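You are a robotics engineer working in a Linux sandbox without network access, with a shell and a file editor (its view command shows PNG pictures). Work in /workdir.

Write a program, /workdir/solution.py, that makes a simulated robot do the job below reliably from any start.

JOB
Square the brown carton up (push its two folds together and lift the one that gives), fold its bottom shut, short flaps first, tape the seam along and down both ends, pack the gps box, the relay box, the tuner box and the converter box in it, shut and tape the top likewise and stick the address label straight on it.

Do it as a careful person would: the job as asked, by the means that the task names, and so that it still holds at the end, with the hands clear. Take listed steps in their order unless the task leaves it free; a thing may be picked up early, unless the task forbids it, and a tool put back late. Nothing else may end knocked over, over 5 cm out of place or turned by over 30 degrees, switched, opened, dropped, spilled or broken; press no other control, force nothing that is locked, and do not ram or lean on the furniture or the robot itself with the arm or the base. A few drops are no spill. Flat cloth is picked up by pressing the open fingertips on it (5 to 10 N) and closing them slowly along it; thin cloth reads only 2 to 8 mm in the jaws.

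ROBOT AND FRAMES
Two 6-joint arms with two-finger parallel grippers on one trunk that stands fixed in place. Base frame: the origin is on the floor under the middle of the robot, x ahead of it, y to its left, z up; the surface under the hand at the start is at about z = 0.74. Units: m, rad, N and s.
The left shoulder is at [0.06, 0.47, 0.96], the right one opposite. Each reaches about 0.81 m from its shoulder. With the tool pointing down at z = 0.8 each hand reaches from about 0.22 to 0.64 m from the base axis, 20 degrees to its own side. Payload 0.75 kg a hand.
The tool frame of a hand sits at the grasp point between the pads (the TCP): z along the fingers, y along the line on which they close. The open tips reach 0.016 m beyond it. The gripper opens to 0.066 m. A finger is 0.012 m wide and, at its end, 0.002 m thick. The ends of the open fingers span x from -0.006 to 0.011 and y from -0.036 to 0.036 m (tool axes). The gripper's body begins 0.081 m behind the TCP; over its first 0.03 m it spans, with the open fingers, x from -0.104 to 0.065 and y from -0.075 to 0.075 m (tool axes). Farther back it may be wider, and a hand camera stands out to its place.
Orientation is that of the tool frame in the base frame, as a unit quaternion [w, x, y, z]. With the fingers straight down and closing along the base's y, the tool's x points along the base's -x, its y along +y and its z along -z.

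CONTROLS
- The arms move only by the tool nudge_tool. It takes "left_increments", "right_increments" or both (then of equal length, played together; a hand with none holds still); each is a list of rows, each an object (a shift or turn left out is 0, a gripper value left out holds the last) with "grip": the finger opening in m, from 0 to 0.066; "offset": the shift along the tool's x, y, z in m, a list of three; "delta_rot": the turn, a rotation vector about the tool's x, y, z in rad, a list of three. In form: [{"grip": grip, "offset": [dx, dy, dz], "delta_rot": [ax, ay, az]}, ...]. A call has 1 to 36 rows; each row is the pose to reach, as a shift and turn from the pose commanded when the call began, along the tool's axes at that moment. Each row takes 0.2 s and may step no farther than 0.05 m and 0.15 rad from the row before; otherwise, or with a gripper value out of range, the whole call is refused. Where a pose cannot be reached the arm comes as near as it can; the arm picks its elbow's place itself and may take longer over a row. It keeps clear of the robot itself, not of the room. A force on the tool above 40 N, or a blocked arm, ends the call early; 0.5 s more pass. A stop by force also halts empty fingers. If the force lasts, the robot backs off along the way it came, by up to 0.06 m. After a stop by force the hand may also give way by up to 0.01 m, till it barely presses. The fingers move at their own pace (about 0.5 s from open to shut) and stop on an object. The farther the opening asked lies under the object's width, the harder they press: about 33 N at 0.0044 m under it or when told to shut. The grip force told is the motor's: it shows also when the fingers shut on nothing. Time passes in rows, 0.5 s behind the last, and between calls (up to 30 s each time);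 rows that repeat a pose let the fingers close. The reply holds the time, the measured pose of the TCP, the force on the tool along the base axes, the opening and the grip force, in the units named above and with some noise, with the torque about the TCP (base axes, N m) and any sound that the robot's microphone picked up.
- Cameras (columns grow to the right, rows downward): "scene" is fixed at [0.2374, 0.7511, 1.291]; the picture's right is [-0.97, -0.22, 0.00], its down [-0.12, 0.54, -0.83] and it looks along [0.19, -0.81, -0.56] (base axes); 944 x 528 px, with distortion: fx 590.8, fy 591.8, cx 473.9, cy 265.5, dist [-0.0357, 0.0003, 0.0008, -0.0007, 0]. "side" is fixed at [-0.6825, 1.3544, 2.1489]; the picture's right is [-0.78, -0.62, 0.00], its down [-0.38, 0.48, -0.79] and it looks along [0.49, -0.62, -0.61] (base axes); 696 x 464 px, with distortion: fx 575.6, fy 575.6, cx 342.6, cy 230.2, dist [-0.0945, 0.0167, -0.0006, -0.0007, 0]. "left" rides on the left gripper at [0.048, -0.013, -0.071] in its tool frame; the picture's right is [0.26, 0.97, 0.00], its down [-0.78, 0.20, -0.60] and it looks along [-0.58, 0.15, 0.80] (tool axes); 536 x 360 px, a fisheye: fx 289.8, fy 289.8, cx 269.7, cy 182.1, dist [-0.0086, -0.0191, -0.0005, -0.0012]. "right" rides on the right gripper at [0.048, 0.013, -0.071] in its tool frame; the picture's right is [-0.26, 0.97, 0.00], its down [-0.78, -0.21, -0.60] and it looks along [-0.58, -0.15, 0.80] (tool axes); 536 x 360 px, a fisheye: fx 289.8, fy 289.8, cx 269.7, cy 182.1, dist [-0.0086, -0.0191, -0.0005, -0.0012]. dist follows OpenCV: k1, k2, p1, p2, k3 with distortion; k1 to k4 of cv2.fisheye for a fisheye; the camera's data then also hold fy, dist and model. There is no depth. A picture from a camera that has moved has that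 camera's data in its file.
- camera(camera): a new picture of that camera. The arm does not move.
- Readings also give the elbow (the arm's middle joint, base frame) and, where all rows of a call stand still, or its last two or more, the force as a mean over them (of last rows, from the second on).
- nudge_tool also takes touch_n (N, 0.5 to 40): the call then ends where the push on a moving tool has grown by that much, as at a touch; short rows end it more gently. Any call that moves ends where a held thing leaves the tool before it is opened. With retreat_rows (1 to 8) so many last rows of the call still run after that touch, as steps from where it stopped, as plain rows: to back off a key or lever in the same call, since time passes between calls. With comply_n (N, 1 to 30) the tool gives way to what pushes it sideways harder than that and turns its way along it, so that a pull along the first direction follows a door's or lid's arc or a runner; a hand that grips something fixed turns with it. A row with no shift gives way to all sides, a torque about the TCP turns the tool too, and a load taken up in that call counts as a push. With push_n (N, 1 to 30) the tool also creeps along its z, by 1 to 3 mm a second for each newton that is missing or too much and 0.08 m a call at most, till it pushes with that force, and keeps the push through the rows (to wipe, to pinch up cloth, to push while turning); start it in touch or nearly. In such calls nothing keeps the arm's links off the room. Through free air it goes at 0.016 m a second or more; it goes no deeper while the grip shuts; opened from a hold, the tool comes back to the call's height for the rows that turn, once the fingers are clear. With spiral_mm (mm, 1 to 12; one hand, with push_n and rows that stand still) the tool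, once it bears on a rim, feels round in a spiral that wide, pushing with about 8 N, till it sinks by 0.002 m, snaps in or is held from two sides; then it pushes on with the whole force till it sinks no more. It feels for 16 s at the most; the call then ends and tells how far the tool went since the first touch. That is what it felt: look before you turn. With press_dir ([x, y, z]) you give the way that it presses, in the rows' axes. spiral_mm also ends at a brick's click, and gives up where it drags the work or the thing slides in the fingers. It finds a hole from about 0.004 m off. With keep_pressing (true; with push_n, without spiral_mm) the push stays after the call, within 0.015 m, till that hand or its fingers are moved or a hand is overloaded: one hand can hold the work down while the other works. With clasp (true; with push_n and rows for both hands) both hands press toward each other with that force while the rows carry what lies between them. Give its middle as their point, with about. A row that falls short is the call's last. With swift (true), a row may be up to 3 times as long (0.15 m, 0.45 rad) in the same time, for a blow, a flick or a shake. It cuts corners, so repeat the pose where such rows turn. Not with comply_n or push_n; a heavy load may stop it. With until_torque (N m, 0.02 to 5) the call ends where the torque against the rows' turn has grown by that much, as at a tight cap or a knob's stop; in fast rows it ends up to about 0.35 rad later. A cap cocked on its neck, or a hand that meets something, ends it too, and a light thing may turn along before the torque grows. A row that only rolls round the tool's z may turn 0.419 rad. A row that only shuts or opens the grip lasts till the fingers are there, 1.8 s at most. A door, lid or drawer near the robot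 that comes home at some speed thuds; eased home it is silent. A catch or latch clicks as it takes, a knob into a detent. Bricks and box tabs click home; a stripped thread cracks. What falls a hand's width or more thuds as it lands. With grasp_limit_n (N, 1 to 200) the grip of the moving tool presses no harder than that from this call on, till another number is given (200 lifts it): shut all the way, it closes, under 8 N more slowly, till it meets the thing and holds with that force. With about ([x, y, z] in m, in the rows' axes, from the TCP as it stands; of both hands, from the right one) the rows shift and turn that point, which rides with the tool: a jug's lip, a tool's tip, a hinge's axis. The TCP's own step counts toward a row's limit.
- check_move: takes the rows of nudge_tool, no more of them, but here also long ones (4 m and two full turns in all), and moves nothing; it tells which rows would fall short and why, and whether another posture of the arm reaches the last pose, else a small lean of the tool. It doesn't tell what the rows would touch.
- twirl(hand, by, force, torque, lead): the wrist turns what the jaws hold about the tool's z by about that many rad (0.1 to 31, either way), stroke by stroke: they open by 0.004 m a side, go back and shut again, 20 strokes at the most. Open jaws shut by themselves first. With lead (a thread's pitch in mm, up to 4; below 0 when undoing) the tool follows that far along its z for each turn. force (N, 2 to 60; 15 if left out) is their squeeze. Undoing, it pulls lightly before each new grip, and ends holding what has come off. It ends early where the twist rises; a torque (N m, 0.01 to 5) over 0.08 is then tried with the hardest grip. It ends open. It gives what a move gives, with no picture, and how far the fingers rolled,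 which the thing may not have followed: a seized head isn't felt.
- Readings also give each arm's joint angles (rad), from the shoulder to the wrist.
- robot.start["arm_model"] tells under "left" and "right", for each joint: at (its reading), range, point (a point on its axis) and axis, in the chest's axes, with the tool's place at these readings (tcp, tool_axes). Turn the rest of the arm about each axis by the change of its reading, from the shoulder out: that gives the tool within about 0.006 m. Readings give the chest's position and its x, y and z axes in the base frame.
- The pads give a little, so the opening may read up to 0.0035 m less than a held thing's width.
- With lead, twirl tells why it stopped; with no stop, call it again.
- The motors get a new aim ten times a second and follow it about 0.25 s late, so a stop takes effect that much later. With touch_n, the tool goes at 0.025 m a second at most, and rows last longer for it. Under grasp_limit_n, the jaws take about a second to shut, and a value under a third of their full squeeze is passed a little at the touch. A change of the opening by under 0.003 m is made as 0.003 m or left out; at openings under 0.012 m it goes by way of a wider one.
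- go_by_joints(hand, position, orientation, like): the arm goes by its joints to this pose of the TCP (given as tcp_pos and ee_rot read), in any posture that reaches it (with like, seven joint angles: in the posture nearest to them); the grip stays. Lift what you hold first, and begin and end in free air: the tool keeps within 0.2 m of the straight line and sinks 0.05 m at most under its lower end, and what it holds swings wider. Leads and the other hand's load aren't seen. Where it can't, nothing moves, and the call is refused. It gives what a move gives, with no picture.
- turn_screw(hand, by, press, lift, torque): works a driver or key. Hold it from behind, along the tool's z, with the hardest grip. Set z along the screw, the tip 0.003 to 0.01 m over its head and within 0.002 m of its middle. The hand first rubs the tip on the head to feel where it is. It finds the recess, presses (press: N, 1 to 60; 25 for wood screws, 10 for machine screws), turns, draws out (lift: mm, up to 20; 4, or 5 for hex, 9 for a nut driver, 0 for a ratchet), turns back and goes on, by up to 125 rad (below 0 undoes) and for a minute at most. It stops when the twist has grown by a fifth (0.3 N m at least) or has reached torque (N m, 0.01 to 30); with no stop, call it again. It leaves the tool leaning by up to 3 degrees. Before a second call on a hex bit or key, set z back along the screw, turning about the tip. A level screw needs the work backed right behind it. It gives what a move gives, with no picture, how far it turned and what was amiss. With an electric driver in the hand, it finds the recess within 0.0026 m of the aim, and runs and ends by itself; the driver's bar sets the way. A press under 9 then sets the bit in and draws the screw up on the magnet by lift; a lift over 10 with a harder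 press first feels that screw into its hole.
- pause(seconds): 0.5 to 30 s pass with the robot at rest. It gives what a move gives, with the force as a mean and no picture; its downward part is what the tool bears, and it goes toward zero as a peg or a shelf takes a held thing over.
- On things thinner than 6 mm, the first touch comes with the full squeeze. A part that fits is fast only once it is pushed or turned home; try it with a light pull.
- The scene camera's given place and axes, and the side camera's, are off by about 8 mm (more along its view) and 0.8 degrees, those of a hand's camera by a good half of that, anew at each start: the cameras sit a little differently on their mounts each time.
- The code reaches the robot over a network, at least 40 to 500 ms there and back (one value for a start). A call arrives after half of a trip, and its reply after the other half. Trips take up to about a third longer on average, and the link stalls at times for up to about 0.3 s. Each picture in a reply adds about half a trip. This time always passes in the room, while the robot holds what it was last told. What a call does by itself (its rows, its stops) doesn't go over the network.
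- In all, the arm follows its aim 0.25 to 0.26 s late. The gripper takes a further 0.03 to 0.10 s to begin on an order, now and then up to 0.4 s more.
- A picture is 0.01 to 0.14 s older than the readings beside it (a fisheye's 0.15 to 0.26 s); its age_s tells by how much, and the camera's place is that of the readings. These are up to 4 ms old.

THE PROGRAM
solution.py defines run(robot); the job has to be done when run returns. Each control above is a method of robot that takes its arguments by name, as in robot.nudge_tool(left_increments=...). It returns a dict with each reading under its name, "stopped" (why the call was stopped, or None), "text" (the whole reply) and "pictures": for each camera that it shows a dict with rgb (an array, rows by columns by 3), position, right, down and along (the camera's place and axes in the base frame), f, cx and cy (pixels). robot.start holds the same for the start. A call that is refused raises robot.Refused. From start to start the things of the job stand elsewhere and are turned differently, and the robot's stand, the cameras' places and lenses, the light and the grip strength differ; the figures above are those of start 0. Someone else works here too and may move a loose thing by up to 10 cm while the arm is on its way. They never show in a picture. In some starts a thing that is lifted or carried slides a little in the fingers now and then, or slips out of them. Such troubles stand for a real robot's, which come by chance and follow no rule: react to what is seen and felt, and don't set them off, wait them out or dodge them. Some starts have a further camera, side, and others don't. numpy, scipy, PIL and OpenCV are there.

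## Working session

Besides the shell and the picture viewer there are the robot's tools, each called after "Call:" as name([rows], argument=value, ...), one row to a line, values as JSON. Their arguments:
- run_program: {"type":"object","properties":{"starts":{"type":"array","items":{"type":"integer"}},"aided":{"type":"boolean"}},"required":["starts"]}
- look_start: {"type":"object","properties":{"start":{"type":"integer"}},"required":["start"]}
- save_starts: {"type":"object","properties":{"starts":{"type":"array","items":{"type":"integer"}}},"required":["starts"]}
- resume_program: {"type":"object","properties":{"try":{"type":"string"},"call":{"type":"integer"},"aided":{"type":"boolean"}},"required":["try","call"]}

Start 0 reads:
t: 0.0
left_tcp_pos: [0.3767, 0.1801, 1.0009]
left_ee_rot: [-0.005, 0.001, 1.0, 0.005]
left_ft_force: [0.9, 0.2, 0.7]
left_wrist_torque: [-0.01, 0.0, -0.03]
left_gripper_width: 0.0659
left_gripper_force: 0.0
left_joint angles: [0.742, 0.258, 0.0, 1.426, 0.0, 1.473, 0.738]
left_elbow: [0.1592, 0.379, 1.2351]
right_tcp_pos: [0.2828, -0.0536, 1.0303]
right_ee_rot: [-0.004, -0.003, 1.0, -0.007]
right_ft_force: [0.5, 0.2, 0.3]
right_wrist_torque: [-0.05, -0.01, -0.01]
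right_gripper_width: 0.0659
right_gripper_force: 0.1
right_joint angles: [1.079, 0.417, 0.0, 1.086, 0.002, 1.655, 1.073]
right_elbow: [0.1429, -0.3149, 1.2099]
chest position: [-0.0, 0.0001, 0.9599]
chest axes: [[1.0, 0.0, 0.0], [0.0, 1.0, 0.0], [0.0, 0.0, 1.0]]
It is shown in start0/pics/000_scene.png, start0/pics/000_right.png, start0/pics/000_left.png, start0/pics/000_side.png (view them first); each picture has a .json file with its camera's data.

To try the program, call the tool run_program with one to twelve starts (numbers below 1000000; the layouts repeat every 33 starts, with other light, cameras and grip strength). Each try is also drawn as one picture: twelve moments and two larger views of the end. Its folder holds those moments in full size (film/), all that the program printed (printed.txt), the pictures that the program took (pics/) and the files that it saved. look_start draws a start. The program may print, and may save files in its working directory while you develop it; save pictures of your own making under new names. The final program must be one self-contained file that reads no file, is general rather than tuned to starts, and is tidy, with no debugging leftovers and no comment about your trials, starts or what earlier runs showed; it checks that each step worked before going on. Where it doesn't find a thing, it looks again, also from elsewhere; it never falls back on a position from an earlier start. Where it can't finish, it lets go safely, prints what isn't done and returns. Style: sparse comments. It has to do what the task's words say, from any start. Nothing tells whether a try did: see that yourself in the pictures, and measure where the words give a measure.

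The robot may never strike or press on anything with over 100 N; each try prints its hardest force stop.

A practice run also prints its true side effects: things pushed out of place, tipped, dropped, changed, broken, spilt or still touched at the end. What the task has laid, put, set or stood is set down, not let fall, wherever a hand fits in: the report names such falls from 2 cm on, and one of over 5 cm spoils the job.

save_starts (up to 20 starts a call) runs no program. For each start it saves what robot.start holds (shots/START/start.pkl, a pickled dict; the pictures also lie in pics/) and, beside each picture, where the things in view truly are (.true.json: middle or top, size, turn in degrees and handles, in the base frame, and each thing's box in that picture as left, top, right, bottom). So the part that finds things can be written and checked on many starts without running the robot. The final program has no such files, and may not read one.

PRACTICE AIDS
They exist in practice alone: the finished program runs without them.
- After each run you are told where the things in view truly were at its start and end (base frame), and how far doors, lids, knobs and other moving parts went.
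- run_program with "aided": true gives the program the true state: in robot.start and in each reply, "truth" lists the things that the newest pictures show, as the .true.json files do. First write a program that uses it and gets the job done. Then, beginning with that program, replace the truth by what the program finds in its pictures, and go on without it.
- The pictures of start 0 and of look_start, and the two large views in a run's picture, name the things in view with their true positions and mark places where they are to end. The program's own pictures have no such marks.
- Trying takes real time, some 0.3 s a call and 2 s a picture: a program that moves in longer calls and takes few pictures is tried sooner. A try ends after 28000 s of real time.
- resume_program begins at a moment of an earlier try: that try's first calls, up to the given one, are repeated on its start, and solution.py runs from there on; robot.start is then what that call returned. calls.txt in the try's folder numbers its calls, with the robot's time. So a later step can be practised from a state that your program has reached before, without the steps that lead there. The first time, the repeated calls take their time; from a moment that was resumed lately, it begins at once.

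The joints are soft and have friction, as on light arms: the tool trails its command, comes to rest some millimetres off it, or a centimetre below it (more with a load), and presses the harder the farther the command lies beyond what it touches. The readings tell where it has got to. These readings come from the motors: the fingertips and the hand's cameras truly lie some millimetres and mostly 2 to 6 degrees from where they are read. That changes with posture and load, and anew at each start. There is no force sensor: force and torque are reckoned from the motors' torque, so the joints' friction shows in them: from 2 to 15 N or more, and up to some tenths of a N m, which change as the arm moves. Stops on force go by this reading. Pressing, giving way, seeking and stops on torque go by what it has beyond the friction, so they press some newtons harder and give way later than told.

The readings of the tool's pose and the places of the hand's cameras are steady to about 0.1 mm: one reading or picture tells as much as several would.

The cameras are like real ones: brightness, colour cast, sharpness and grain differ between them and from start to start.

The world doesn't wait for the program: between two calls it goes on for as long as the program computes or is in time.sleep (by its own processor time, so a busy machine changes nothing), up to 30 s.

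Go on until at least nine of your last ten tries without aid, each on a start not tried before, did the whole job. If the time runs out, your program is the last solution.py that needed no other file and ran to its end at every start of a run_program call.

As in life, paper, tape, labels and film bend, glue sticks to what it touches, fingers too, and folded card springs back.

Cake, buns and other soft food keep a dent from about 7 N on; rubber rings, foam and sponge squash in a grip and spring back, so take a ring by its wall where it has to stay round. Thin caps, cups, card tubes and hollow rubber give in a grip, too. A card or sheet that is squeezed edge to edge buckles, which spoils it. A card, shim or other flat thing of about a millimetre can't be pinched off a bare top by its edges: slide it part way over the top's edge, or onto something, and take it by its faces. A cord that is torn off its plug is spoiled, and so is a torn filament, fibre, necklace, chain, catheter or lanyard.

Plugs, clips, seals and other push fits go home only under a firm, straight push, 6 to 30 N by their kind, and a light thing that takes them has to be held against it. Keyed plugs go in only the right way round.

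```bash
cd /workdir; ls -laR . | head -60; nproc; free -g; python3 -c "import sys; print(sys.version)"; pip list 2>/dev/null
```

```text
.:
total 16
drwxr-xr-x  4 agent agent 4096 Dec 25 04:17 .
drwxr-xr-x 22 root  root  4096 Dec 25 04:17 ..
drwxr-xr-x  2 agent agent 4096 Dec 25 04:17 pics
drwxr-xr-x  3 agent agent 4096 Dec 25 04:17 start0

./pics:
total 8
drwxr-xr-x 2 agent agent 4096 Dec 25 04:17 .
drwxr-xr-x 4 agent agent 4096 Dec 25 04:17 ..

./start0:
total 12
drwxr-xr-x 3 agent agent 4096 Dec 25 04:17 .
drwxr-xr-x 4 agent agent 4096 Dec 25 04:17 ..
drwxr-xr-x 2 agent agent 4096 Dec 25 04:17 pics

./start0/pics:
total 1856
drwxr-xr-x 2 agent agent   4096 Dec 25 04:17 .
drwxr-xr-x 3 agent agent   4096 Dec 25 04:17 ..
-rw-r--r-- 1 agent agent    276 Jan  1  1970 000_left.json
-rw-r--r-- 1 agent agent 287216 Jan  1  1970 000_left.png
-rw-r--r-- 1 agent agent    275 Jan  1  1970 000_right.json
-rw-r--r-- 1 agent agent 273190 Jan  1  1970 000_right.png
-rw-r--r-- 1 agent agent    276 Jan  1  1970 000_scene.json
-rw-r--r-- 1 agent agent 704883 Jan  1  1970 000_scene.png
-rw-r--r-- 1 agent agent    279 Jan  1  1970 000_side.json
-rw-r--r-- 1 agent agent 599313 Jan  1  1970 000_side.png
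2
               total        used        free      shared  buff/cache   available
Mem:               3           0           3           0           0           3
Swap:              0           0           0
3.13.15 (main, Aug  5 2026, 12:25:43) [GCC 15.3.0]
```

View /workdir/start0/pics/000_scene.png

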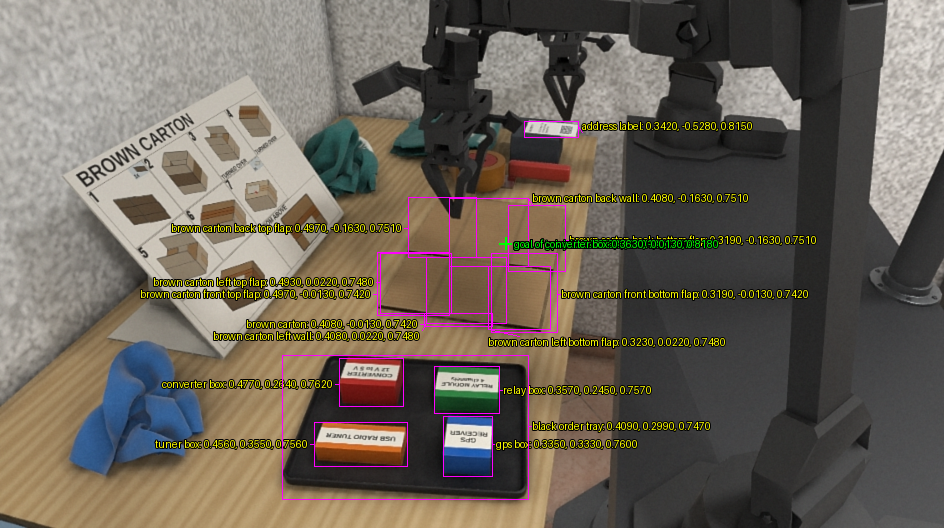

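View /workdir/start0/pics/000_side.png

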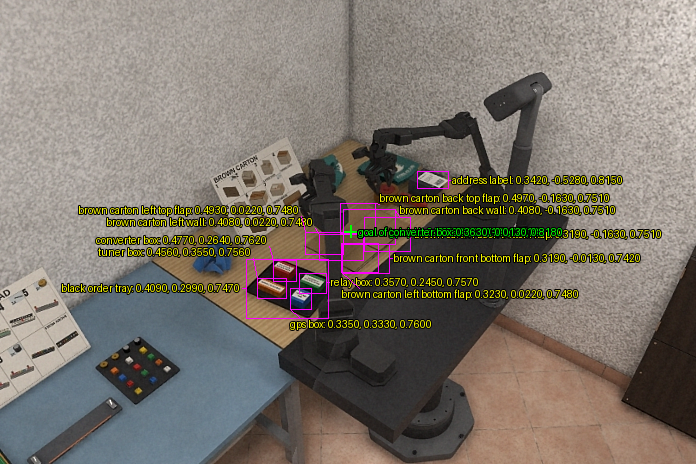

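View /workdir/start0/pics/000_left.png

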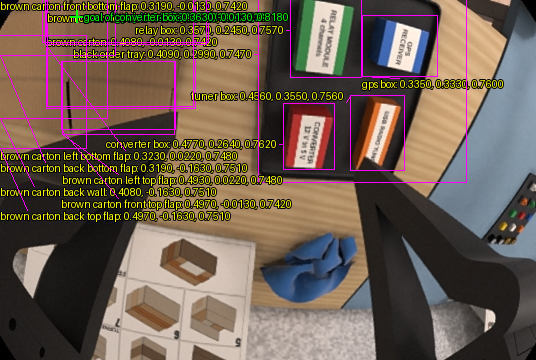

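View /workdir/start0/pics/000_right.png

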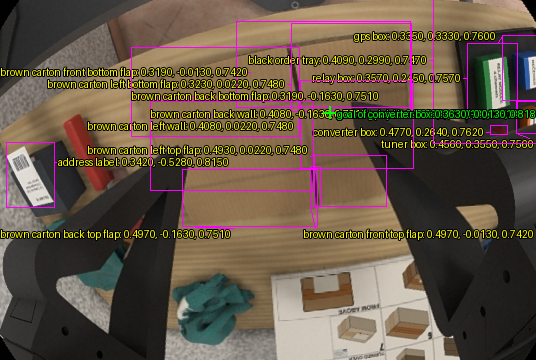

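Call:
save_starts(starts=[0,1,2,3,4,5,6,7,8,9,10,11,12,13,14,15,16,17,18,19])

```text
shots/0: start.pkl, pics/000_scene.true.json, pics/000_right.true.json, pics/000_left.true.json, pics/000_side.true.json
shots/1: start.pkl, pics/000_scene.true.json, pics/000_right.true.json, pics/000_left.true.json, pics/000_side.true.json
shots/2: start.pkl, pics/000_scene.true.json, pics/000_right.true.json, pics/000_left.true.json, pics/000_side.true.json
shots/3: start.pkl, pics/000_scene.true.json, pics/000_right.true.json, pics/000_left.true.json, pics/000_side.true.json
shots/4: start.pkl, pics/000_scene.true.json, pics/000_right.true.json, pics/000_left.true.json, pics/000_side.true.json
shots/5: start.pkl, pics/000_scene.true.json, pics/000_right.true.json, pics/000_left.true.json, pics/000_side.true.json
shots/6: start.pkl, pics/000_scene.true.json, pics/000_right.true.json, pics/000_left.true.json, pics/000_side.true.json
shots/7: start.pkl, pics/000_scene.true.json, pics/000_right.true.json, pics/000_left.true.json, pics/000_side.true.json
shots/8: start.pkl, pics/000_scene.true.json, pics/000_right.true.json, pics/000_left.true.json, pics/000_side.true.json
shots/9: start.pkl, pics/000_scene.true.json, pics/000_right.true.json, pics/000_left.true.json, pics/000_side.true.json
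shots/10: start.pkl, pics/000_scene.true.json, pics/000_right.true.json, pics/000_left.true.json, pics/000_side.true.json
shots/11: start.pkl, pics/000_scene.true.json, pics/000_right.true.json, pics/000_left.true.json, pics/000_side.true.json
shots/12: start.pkl, pics/000_scene.true.json, pics/000_right.true.json, pics/000_left.true.json, pics/000_side.true.json
shots/13: start.pkl, pics/000_scene.true.json, pics/000_right.true.json, pics/000_left.true.json, pics/000_side.true.json
shots/14: start.pkl, pics/000_scene.true.json, pics/000_right.true.json, pics/000_left.true.json, pics/000_side.true.json
shots/15: start.pkl, pics/000_scene.true.json, pics/000_right.true.json, pics/000_left.true.json, pics/000_side.true.json
shots/16: start.pkl, pics/000_scene.true.json, pics/000_right.true.json, pics/000_left.true.json, pics/000_side.true.json
shots/17: start.pkl, pics/000_scene.true.json, pics/000_right.true.json, pics/000_left.true.json, pics/000_side.true.json
shots/18: start.pkl, pics/000_scene.true.json, pics/000_right.true.json, pics/000_left.true.json, pics/000_side.true.json
shots/19: start.pkl, pics/000_scene.true.json, pics/000_right.true.json, pics/000_left.true.json, pics/000_side.true.json
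```

```bash
cd /workdir; cat start0/pics/*.json; echo; ls shots shots/0 shots/0/pics; python3 -c "
import numpy, scipy, cv2, PIL; print(numpy.__version__, scipy.__version__, cv2.__version__, PIL.__version__)
import importlib
for m in ['matplotlib','mujoco','torch','sklearn','skimage','numba']:
    try:
        importlib.import_module(m); print(m,'ok')
    except Exception as e: print(m,'no')
"; which gcc g++ cc
```

```text
{"position": [0.3295, 0.1678, 1.0717], "right": [-0.2516, 0.9677, 0.0146], "down": [0.7833, 0.1948, 0.5904], "along": [0.5685, 0.1601, -0.807], "f": 289.8, "cx": 269.7, "cy": 182.1, "fy": 289.8, "dist": [-0.0086, -0.0191, -0.0005, -0.0012], "model": "fisheye", "age_s": 0.257}{"position": [0.2338, -0.0398, 1.101], "right": [0.253, 0.9673, -0.0151], "down": [0.7817, -0.1952, 0.5923], "along": [0.57, -0.1618, -0.8056], "f": 289.8, "cx": 269.7, "cy": 182.1, "fy": 289.8, "dist": [-0.0086, -0.0191, -0.0005, -0.0012], "model": "fisheye", "age_s": 0.21}{"position": [0.2374, 0.7511, 1.291], "right": [-0.9744, -0.2249, 0.0], "down": [-0.1249, 0.541, -0.8317], "along": [0.1871, -0.8104, -0.5552], "f": 590.8, "cx": 473.9, "cy": 265.5, "fy": 591.8, "dist": [-0.0357, 0.0003, 0.0008, -0.0007, 0], "model": "radial", "age_s": 0.021}{"position": [-0.6825, 1.3544, 2.1489], "right": [-0.784, -0.6208, 0.0], "down": [-0.3791, 0.4787, -0.7919], "along": [0.4916, -0.6209, -0.6106], "f": 575.6, "cx": 342.6, "cy": 230.2, "fy": 575.6, "dist": [-0.0945, 0.0167, -0.0006, -0.0007, 0], "model": "radial", "age_s": 0.045}
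shots:
0
1
10
11
12
13
14
15
16
17
18
19
2
3
4
5
6
7
8
9

shots/0:
pics
start.pkl

shots/0/pics:
000_left.json
000_left.png
000_left.true.json
000_right.json
000_right.png
000_right.true.json
000_scene.json
000_scene.png
000_scene.true.json
000_side.json
000_side.png
000_side.true.json
2.3.5 1.16.1 4.12.0 12.3.0
matplotlib no
mujoco ok
torch no
sklearn no
skimage no
numba nowhich: no gcc in (/usr/local/sbin:/usr/local/bin:/usr/sbin:/usr/bin:/sbin:/bin)
which: no g++ in (/usr/local/sbin:/usr/local/bin:/usr/sbin:/usr/bin:/sbin:/bin)
which: no cc in (/usr/local/sbin:/usr/local/bin:/usr/sbin:/usr/bin:/sbin:/bin)
```

Call:
save_starts(starts=[20,21,22,23,24,25,26,27,28,29,30,31,32])

```text
shots/20: start.pkl, pics/000_scene.true.json, pics/000_right.true.json, pics/000_left.true.json, pics/000_side.true.json
shots/21: start.pkl, pics/000_scene.true.json, pics/000_right.true.json, pics/000_left.true.json, pics/000_side.true.json
shots/22: start.pkl, pics/000_scene.true.json, pics/000_right.true.json, pics/000_left.true.json, pics/000_side.true.json
shots/23: start.pkl, pics/000_scene.true.json, pics/000_right.true.json, pics/000_left.true.json, pics/000_side.true.json
shots/24: start.pkl, pics/000_scene.true.json, pics/000_right.true.json, pics/000_left.true.json, pics/000_side.true.json
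shots/25: start.pkl, pics/000_scene.true.json, pics/000_right.true.json, pics/000_left.true.json, pics/000_side.true.json
shots/26: start.pkl, pics/000_scene.true.json, pics/000_right.true.json, pics/000_left.true.json, pics/000_side.true.json
shots/27: start.pkl, pics/000_scene.true.json, pics/000_right.true.json, pics/000_left.true.json, pics/000_side.true.json
shots/28: start.pkl, pics/000_scene.true.json, pics/000_right.true.json, pics/000_left.true.json, pics/000_side.true.json
shots/29: start.pkl, pics/000_scene.true.json, pics/000_right.true.json, pics/000_left.true.json, pics/000_side.true.json
shots/30: start.pkl, pics/000_scene.true.json, pics/000_right.true.json, pics/000_left.true.json, pics/000_side.true.json
shots/31: start.pkl, pics/000_scene.true.json, pics/000_right.true.json, pics/000_left.true.json, pics/000_side.true.json
shots/32: start.pkl, pics/000_scene.true.json, pics/000_right.true.json, pics/000_left.true.json, pics/000_side.true.json
```

```bash
cd /workdir; python3 -c "
import json,pickle
d=json.load(open('shots/0/pics/000_scene.true.json'))
print(type(d))
for t in (d if isinstance(d,list) else d.items()): print(t)
s=pickle.load(open('shots/0/start.pkl','rb'))
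for k,v in s.items():
    if k!='pictures': print(k,':',v)
for k,v in s['pictures'].items(): print(k,{a:(b if a!='rgb' else b.shape) for a,b in v.items()})
"
```

```text
<class 'dict'>
('time_s', 0.0)
('things', [{'name': 'brown carton', 'centre': [0.408, -0.013, 0.742], 'size': [0.22, 0.101, 0.004], 'yaw': -90.0, 'tilt': 0, 'foot_top_z': [0.74, 0.743], 'box': [424, 313, 492, 326]}, {'name': 'gps box', 'centre': [0.335, 0.333, 0.76], 'size': [0.056, 0.052, 0.032], 'yaw': -81.0, 'tilt': 0, 'foot_top_z': [0.744, 0.776], 'box': [443, 416, 492, 476]}, {'name': 'brown carton inside', 'top': [0.363, -0.013, 0.818], 'size': [0.208, 0.138], 'yaw': -90.0}, {'name': 'relay box', 'centre': [0.357, 0.245, 0.757], 'size': [0.052, 0.078, 0.026], 'yaw': -81.0, 'tilt': 0, 'foot_top_z': [0.744, 0.77], 'box': [434, 366, 499, 413]}, {'name': 'tuner box', 'centre': [0.456, 0.355, 0.756], 'size': [0.036, 0.098, 0.024], 'yaw': -81.0, 'tilt': 0, 'foot_top_z': [0.744, 0.768], 'box': [314, 422, 407, 466]}, {'name': 'converter box', 'centre': [0.477, 0.264, 0.762], 'size': [0.046, 0.07, 0.036], 'yaw': -81.0, 'tilt': 0, 'foot_top_z': [0.744, 0.78], 'box': [339, 358, 403, 406]}, {'name': 'address label', 'centre': [0.342, -0.528, 0.815], 'size': [0.076, 0.114, 0.0], 'yaw': -90.0, 'tilt': 0, 'foot_top_z': [0.814, 0.816], 'box': [524, 121, 578, 137]}, {'name': 'black order tray', 'centre': [0.409, 0.299, 0.747], 'size': [0.2, 0.27, 0.014], 'yaw': -81.0, 'tilt': 0, 'foot_top_z': [0.74, 0.754], 'box': [282, 355, 528, 499]}, {'name': 'brown carton front bottom flap', 'centre': [0.319, -0.013, 0.742], 'handles': [[0.289, 0.023, 0.742]], 'moves': 'turns', 'axis': [0.0, 1.0, 0.0], 'pivot': [0.357, -0.013, 0.742], 'now': 0.0, 'shut_open': [90.0, 0.0], 'box': [491, 253, 557, 332]}, {'name': 'brown carton left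 wall', 'centre': [0.408, 0.022, 0.748], 'moves': 'turns', 'axis': [-1.0, 0.0, 0.0], 'pivot': [0.408, -0.053, 0.749], 'now': 2.0, 'shut_open': [90.0, 0.0], 'box': [426, 257, 506, 323]}, {'name': 'brown carton left bottom flap', 'centre': [0.323, 0.022, 0.748], 'handles': [[0.293, -0.002, 0.749]], 'moves': 'turns', 'axis': [0.0, -1.0, 0.03], 'pivot': [0.361, 0.022, 0.748], 'now': 0.0, 'shut_open': [90.0, 0.0], 'box': [488, 266, 550, 329]}, {'name': 'brown carton back bottom flap', 'centre': [0.319, -0.163, 0.751], 'handles': [[0.289, -0.199, 0.751]], 'moves': 'turns', 'axis': [0.0, -1.0, 0.0], 'pivot': [0.357, -0.163, 0.751], 'now': 0.0, 'shut_open': [90.0, 0.0], 'box': [508, 205, 565, 271]}, {'name': 'brown carton left top flap', 'centre': [0.493, 0.022, 0.748], 'handles': [[0.523, 0.022, 0.748]], 'moves': 'turns', 'axis': [0.0, 1.0, -0.03], 'pivot': [0.455, 0.022, 0.748], 'now': 0.0, 'shut_open': [90.0, 0.0], 'box': [380, 253, 451, 313]}, {'name': 'brown carton back wall', 'centre': [0.408, -0.163, 0.751], 'moves': 'turns', 'axis': [-1.0, 0.0, 0.0], 'pivot': [0.408, -0.273, 0.749], 'now': 178.0, 'shut_open': [90.0, 0.0], 'box': [449, 198, 528, 266]}, {'name': 'brown carton front top flap', 'centre': [0.497, -0.013, 0.742], 'handles': [[0.527, -0.013, 0.742]], 'moves': 'turns', 'axis': [0.0, -1.0, 0.0], 'pivot': [0.459, -0.013, 0.742], 'now': 0.0, 'shut_open': [90.0, 0.0], 'box': [377, 252, 449, 315]}, {'name': 'brown carton back top flap', 'centre': [0.497, -0.163, 0.751], 'handles': [[0.527, -0.163, 0.751]], 'moves': 'turns', 'axis': [0.0, 1.0, 0.0], 'pivot': [0.459, -0.163, 0.751], 'now': 0.0, 'shut_open': [90.0, 0.0], 'box': [408, 197, 476, 257]}])
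stopped : None
text : t: 0.0
left_tcp_pos: [0.3767, 0.1801, 1.0009]
left_ee_rot: [-0.005, 0.001, 1.0, 0.005]
left_ft_force: [0.9, 0.2, 0.7]
left_wrist_torque: [-0.01, 0.0, -0.03]
left_gripper_width: 0.0659
left_gripper_force: 0.0
left_joint angles: [0.742, 0.258, 0.0, 1.426, 0.0, 1.473, 0.738]
left_elbow: [0.1592, 0.379, 1.2351]
right_tcp_pos: [0.2828, -0.0536, 1.0303]
right_ee_rot: [-0.004, -0.003, 1.0, -0.007]
right_ft_force: [0.5, 0.2, 0.3]
right_wrist_torque: [-0.05, -0.01, -0.01]
right_gripper_width: 0.0659
right_gripper_force: 0.1
right_joint angles: [1.079, 0.417, 0.0, 1.086, 0.002, 1.655, 1.073]
right_elbow: [0.1429, -0.3149, 1.2099]
chest position: [-0.0, 0.0001, 0.9599]
chest axes: [[1.0, 0.0, 0.0], [0.0, 1.0, 0.0], [0.0, 0.0, 1.0]]
t : 0.0
left_tcp_pos : [0.3767, 0.1801, 1.0009]
left_ee_rot : [-0.005, 0.001, 1.0, 0.005]
left_ft_force : [0.9, 0.2, 0.7]
left_wrist_torque : [-0.01, 0.0, -0.03]
left_gripper_width : 0.0659
left_gripper_force : 0.0
left_joint angles : [0.742, 0.258, 0.0, 1.426, 0.0, 1.473, 0.738]
left_elbow : [0.1592, 0.379, 1.2351]
right_tcp_pos : [0.2828, -0.0536, 1.0303]
right_ee_rot : [-0.004, -0.003, 1.0, -0.007]
right_ft_force : [0.5, 0.2, 0.3]
right_wrist_torque : [-0.05, -0.01, -0.01]
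right_gripper_width : 0.0659
right_gripper_force : 0.1
right_joint angles : [1.079, 0.417, 0.0, 1.086, 0.002, 1.655, 1.073]
right_elbow : [0.1429, -0.3149, 1.2099]
chest position : [-0.0, 0.0001, 0.9599]
chest axes : [[1.0, 0.0, 0.0], [0.0, 1.0, 0.0], [0.0, 0.0, 1.0]]
arm_model : {'left': {'at': [0.74159, 0.25901, 0.0, 1.42576, -0.00052, 1.47306, 0.73827], 'range': [[-3.05433, 3.05433], [-1.81514, 1.22173], [0.0, 0.0], [0.03491, 3.10669], [-3.05433, 3.05433], [-1.8326, 2.19911], [-3.05433, 3.05433]], 'point': [[0.06, 0.47, -0.048], [0.06, 0.47, 0.0], [0.06, 0.47, 0.0], [0.1591, 0.3792, 0.2747], [0.3056, 0.245, 0.252], [0.3789, 0.1779, 0.2406], [0.3777, 0.1791, 0.1359]], 'axis': [[0.0, 0.0, -1.0], [0.6755, 0.7374, 0.0], [0.0, 0.0, 0.0], [0.6755, 0.7374, 0.0], [-0.7326, 0.6711, 0.1137], [0.6755, 0.7374, 0.0005], [0.0116, -0.0114, 0.9999]], 'slides': [False, False, False, False, False, False, False], 'tcp': [0.3766, 0.1802, 0.0409], 'tool_axes': [[-0.9999, 0.0024, 0.0109], [0.0025, 0.9999, 0.0113], [-0.0108, 0.0113, -0.9999]]}, 'right': {'at': [1.07879, 0.41801, 0.0, 1.08594, 0.0014, 1.65457, 1.0732], 'range': [[-3.05433, 3.05433], [-1.81514, 1.22173], [0.0, 0.0], [0.03491, 3.10669], [-3.05433, 3.05433], [-1.8326, 2.19911], [-3.05433, 3.05433]], 'point': [[0.06, -0.47, -0.0481], [0.06, -0.47, 0.0], [0.06, -0.47, 0.0], [0.1432, -0.3147, 0.25], [0.2375, -0.1388, 0.2634], [0.2846, -0.0509, 0.27], [0.2837, -0.0524, 0.1653]], 'axis': [[0.0, 0.0, 1.0], [-0.8814, 0.4724, 0.0], [0.0, 0.0, 0.0], [-0.8814, 0.4724, 0.0], [0.4713, 0.8794, 0.0668], [-0.8814, 0.4723, 0.0014], [-0.0092, -0.0143, -0.9999]], 'slides': [False, False, False, False, False, False, False], 'tcp': [0.2829, -0.0537, 0.0703], 'tool_axes': [[-1.0, -0.0049, 0.0085], [-0.005, 0.9999, -0.0142], [-0.0084, -0.0143, -0.9999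]]}}
scene {'position': array([0.2374, 0.7511, 1.291 ]), 'right': array([-0.9744, -0.2249,  0.    ]), 'down': array([-0.1249,  0.541 , -0.8317]), 'along': array([ 0.1871, -0.8104, -0.5552]), 'f': 590.8, 'cx': 473.9, 'cy': 265.5, 'fy': 591.8, 'dist': array([-0.0357,  0.0003,  0.0008, -0.0007,  0.    ]), 'model': 'radial', 'age_s': 0.021, 'rgb': (528, 944, 3)}
right {'position': array([ 0.2338, -0.0398,  1.101 ]), 'right': array([ 0.253 ,  0.9673, -0.0151]), 'down': array([ 0.7817, -0.1952,  0.5923]), 'along': array([ 0.57  , -0.1618, -0.8056]), 'f': 289.8, 'cx': 269.7, 'cy': 182.1, 'fy': 289.8, 'dist': array([-0.0086, -0.0191, -0.0005, -0.0012]), 'model': 'fisheye', 'age_s': 0.21, 'rgb': (360, 536, 3)}
left {'position': array([0.3295, 0.1678, 1.0717]), 'right': array([-0.2516,  0.9677,  0.0146]), 'down': array([0.7833, 0.1948, 0.5904]), 'along': array([ 0.5685,  0.1601, -0.807 ]), 'f': 289.8, 'cx': 269.7, 'cy': 182.1, 'fy': 289.8, 'dist': array([-0.0086, -0.0191, -0.0005, -0.0012]), 'model': 'fisheye', 'age_s': 0.257, 'rgb': (360, 536, 3)}
side {'position': array([-0.6825,  1.3544,  2.1489]), 'right': array([-0.784 , -0.6208,  0.    ]), 'down': array([-0.3791,  0.4787, -0.7919]), 'along': array([ 0.4916, -0.6209, -0.6106]), 'f': 575.6, 'cx': 342.6, 'cy': 230.2, 'fy': 575.6, 'dist': array([-0.0945,  0.0167, -0.0006, -0.0007,  0.    ]), 'model': 'radial', 'age_s': 0.045, 'rgb': (464, 696, 3)}
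```

View /workdir/shots/0/pics/000_scene.png

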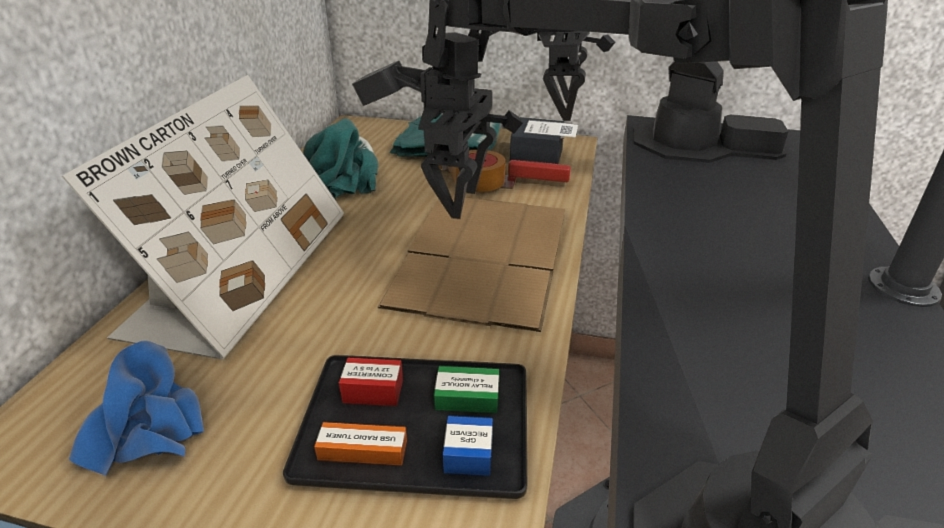

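```bash
cd /workdir; mkdir -p v; cat > mont.py <<'E'
import cv2, numpy as np, sys
def mont(ims, cols, w=None, labels=None):
    out=[]
    for i,im in enumerate(ims):
        if isinstance(im,str): im=cv2.imread(im)
        if w: im=cv2.resize(im,(w,int(im.shape[0]*w/im.shape[1])),interpolation=cv2.INTER_AREA if w<im.shape[1] else cv2.INTER_CUBIC)
        im=im.copy()
        if labels: cv2.putText(im,str(labels[i]),(5,20),0,0.6,(0,255,255),2)
        out.append(im)
    H=max(i.shape[0] for i in out); W=max(i.shape[1] for i in out)
    rows=(len(out)+cols-1)//cols
    M=np.zeros((rows*H,cols*W,3),np.uint8)
    for k,im in enumerate(out):
        M[(k//cols)*H:(k//cols)*H+im.shape[0],(k%cols)*W:(k%cols)*W+im.shape[1]]=im
    return M
E
python3 -c "
from mont import *
for a in range(3):
    r=list(range(a*12,min(33,a*12+12)))
    cv2.imwrite(f'v/m{a}.png',mont([f'shots/{i}/pics/000_scene.png' for i in r],3,620,r))
import json
for i in range(33):
    T={}
    for c in ['scene','left','right','side']:
        try: d=json.load(open(f'shots/{i}/pics/000_{c}.true.json'))
        except: continue
        for t in d['things']: T[t['name']]=t
    s=''
    for n in ['brown carton','address label','black order tray']:
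        t=T.get(n)
        s+= f\" | {t['centre']} {t['size']} {t['yaw']}\" if t else ' | none'
    print(i,s, [n for n in T if 'carton' not in n and 'box' not in n and n not in ('address label','black order tray')])
"
```

```text
0  | [0.408, -0.013, 0.742] [0.22, 0.101, 0.004] -90.0 | [0.342, -0.528, 0.815] [0.076, 0.114, 0.0] -90.0 | [0.409, 0.299, 0.747] [0.2, 0.27, 0.014] -81.0 []
1  | [0.462, 0.041, 0.742] [0.22, 0.101, 0.004] -86.0 | [0.335, -0.519, 0.815] [0.076, 0.114, 0.0] -104.0 | [0.43, 0.321, 0.747] [0.2, 0.27, 0.014] 106.0 ['red tape gun']
2  | [0.441, -0.091, 0.742] [0.22, 0.101, 0.004] -72.0 | [0.356, -0.589, 0.815] [0.076, 0.114, 0.0] -78.0 | none ['red tape gun']
3  | [0.408, -0.013, 0.742] [0.22, 0.101, 0.004] -90.0 | [0.342, -0.528, 0.815] [0.076, 0.114, 0.0] -90.0 | [0.417, 0.337, 0.747] [0.2, 0.27, 0.014] 149.0 []
4  | [0.407, 0.009, 0.742] [0.22, 0.101, 0.004] -67.0 | [0.326, -0.479, 0.815] [0.076, 0.114, 0.0] -83.0 | [0.428, 0.305, 0.747] [0.2, 0.27, 0.014] -9.0 []
5  | [0.408, 0.037, 0.742] [0.22, 0.101, 0.004] -90.0 | [0.342, -0.478, 0.815] [0.076, 0.114, 0.0] -90.0 | [0.428, 0.371, 0.747] [0.2, 0.27, 0.014] -86.0 []
6  | [0.452, 0.061, 0.742] [0.22, 0.101, 0.004] -92.0 | [0.421, -0.525, 0.815] [0.076, 0.114, 0.0] -96.0 | [0.521, 0.39, 0.747] [0.2, 0.27, 0.014] 72.0 []
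7  | [0.374, 0.021, 0.742] [0.22, 0.101, 0.004] -82.0 | [0.333, -0.476, 0.815] [0.076, 0.114, 0.0] -84.0 | none ['red tape gun']
8  | [0.479, 0.061, 0.742] [0.22, 0.101, 0.004] -84.0 | [0.444, -0.521, 0.815] [0.076, 0.114, 0.0] -84.0 | [0.503, 0.346, 0.747] [0.2, 0.27, 0.014] 75.0 []
9  | [0.496, 0.02, 0.742] [0.22, 0.101, 0.004] -86.0 | [0.41, -0.482, 0.815] [0.076, 0.114, 0.0] -100.0 | [0.532, 0.32, 0.747] [0.2, 0.27, 0.014] 17.0 ['red tape gun']
10  | [0.401, 0.036, 0.742] [0.22, 0.101, 0.004] -80.0 | [0.373, -0.498, 0.815] [0.076, 0.114, 0.0] -95.0 | [0.427, 0.328, 0.747] [0.2, 0.27, 0.014] -167.0 ['blue cloth']
11  | [0.449, 0.025, 0.742] [0.22, 0.101, 0.004] -98.0 | [0.358, -0.545, 0.815] [0.076, 0.114, 0.0] -102.0 | [0.464, 0.337, 0.747] [0.2, 0.27, 0.014] 146.0 []
12  | [0.452, 0.027, 0.742] [0.22, 0.101, 0.004] -91.0 | [0.432, -0.503, 0.815] [0.076, 0.114, 0.0] -113.0 | [0.522, 0.364, 0.747] [0.2, 0.27, 0.014] 24.0 []
13  | [0.456, 0.022, 0.742] [0.22, 0.101, 0.004] -82.0 | [0.346, -0.504, 0.815] [0.076, 0.114, 0.0] -94.0 | [0.43, 0.394, 0.747] [0.2, 0.27, 0.014] 78.0 ['blue cloth']
14  | [0.41, -0.009, 0.742] [0.22, 0.101, 0.004] -94.0 | [0.33, -0.518, 0.815] [0.076, 0.114, 0.0] -92.0 | [0.409, 0.336, 0.747] [0.2, 0.27, 0.014] 87.0 []
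15  | [0.408, -0.063, 0.742] [0.22, 0.101, 0.004] -90.0 | [0.342, -0.578, 0.815] [0.076, 0.114, 0.0] -90.0 | [0.358, 0.266, 0.747] [0.2, 0.27, 0.014] -178.0 []
16  | [0.479, 0.068, 0.742] [0.22, 0.101, 0.004] -99.0 | [0.404, -0.479, 0.815] [0.076, 0.114, 0.0] -104.0 | [0.527, 0.384, 0.747] [0.2, 0.27, 0.014] 126.0 []
17  | [0.479, 0.036, 0.742] [0.22, 0.101, 0.004] -91.0 | [0.448, -0.494, 0.815] [0.076, 0.114, 0.0] -85.0 | [0.533, 0.348, 0.747] [0.2, 0.27, 0.014] -39.0 []
18  | [0.408, 0.037, 0.742] [0.22, 0.101, 0.004] -90.0 | [0.342, -0.478, 0.815] [0.076, 0.114, 0.0] -90.0 | [0.414, 0.322, 0.747] [0.2, 0.27, 0.014] -119.0 []
19  | [0.405, 0.036, 0.742] [0.22, 0.101, 0.004] -89.0 | [0.371, -0.496, 0.815] [0.076, 0.114, 0.0] -83.0 | [0.473, 0.339, 0.747] [0.2, 0.27, 0.014] -178.0 []
20  | [0.379, 0.019, 0.742] [0.22, 0.101, 0.004] -94.0 | [0.328, -0.473, 0.815] [0.076, 0.114, 0.0] -96.0 | [0.432, 0.359, 0.747] [0.2, 0.27, 0.014] 154.0 []
21  | [0.411, 0.03, 0.742] [0.22, 0.101, 0.004] -74.0 | [0.346, -0.498, 0.815] [0.076, 0.114, 0.0] -72.0 | [0.413, 0.378, 0.747] [0.2, 0.27, 0.014] -21.0 []
22  | [0.362, 0.055, 0.742] [0.22, 0.101, 0.004] -78.0 | [0.338, -0.482, 0.815] [0.076, 0.114, 0.0] -121.0 | [0.429, 0.394, 0.747] [0.2, 0.27, 0.014] -164.0 []
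23  | [0.362, 0.028, 0.742] [0.22, 0.101, 0.004] -66.0 | [0.327, -0.485, 0.815] [0.076, 0.114, 0.0] -113.0 | [0.434, 0.351, 0.747] [0.2, 0.27, 0.014] -136.0 []
24  | [0.49, 0.031, 0.742] [0.22, 0.101, 0.004] -100.0 | [0.401, -0.503, 0.815] [0.076, 0.114, 0.0] -95.0 | none []
25  | [0.404, 0.039, 0.742] [0.22, 0.101, 0.004] -77.0 | [0.377, -0.506, 0.815] [0.076, 0.114, 0.0] -72.0 | [0.462, 0.375, 0.747] [0.2, 0.27, 0.014] -20.0 []
26  | [0.402, 0.056, 0.742] [0.22, 0.101, 0.004] -92.0 | [0.336, -0.515, 0.815] [0.076, 0.114, 0.0] -97.0 | [0.422, 0.354, 0.747] [0.2, 0.27, 0.014] 132.0 []
27  | [0.348, 0.038, 0.742] [0.22, 0.101, 0.004] -92.0 | [0.332, -0.503, 0.815] [0.076, 0.114, 0.0] -86.0 | [0.388, 0.37, 0.747] [0.2, 0.27, 0.014] -10.0 []
28  | [0.421, -0.009, 0.742] [0.22, 0.101, 0.004] -76.0 | [0.384, -0.556, 0.815] [0.076, 0.114, 0.0] -79.0 | [0.481, 0.294, 0.747] [0.2, 0.27, 0.014] -95.0 []
29  | [0.458, 0.037, 0.742] [0.22, 0.101, 0.004] -90.0 | [0.392, -0.478, 0.815] [0.076, 0.114, 0.0] -90.0 | none []
30  | [0.404, -0.03, 0.742] [0.22, 0.101, 0.004] -76.0 | [0.318, -0.558, 0.815] [0.076, 0.114, 0.0] -104.0 | none ['red tape gun']
31  | [0.388, 0.038, 0.742] [0.22, 0.101, 0.004] -103.0 | [0.328, -0.511, 0.815] [0.076, 0.114, 0.0] -75.0 | [0.423, 0.354, 0.747] [0.2, 0.27, 0.014] 28.0 []
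32  | [0.465, 0.043, 0.742] [0.22, 0.101, 0.004] -97.0 | [0.424, -0.515, 0.815] [0.076, 0.114, 0.0] -81.0 | [0.512, 0.382, 0.747] [0.2, 0.27, 0.014] -139.0 []
```

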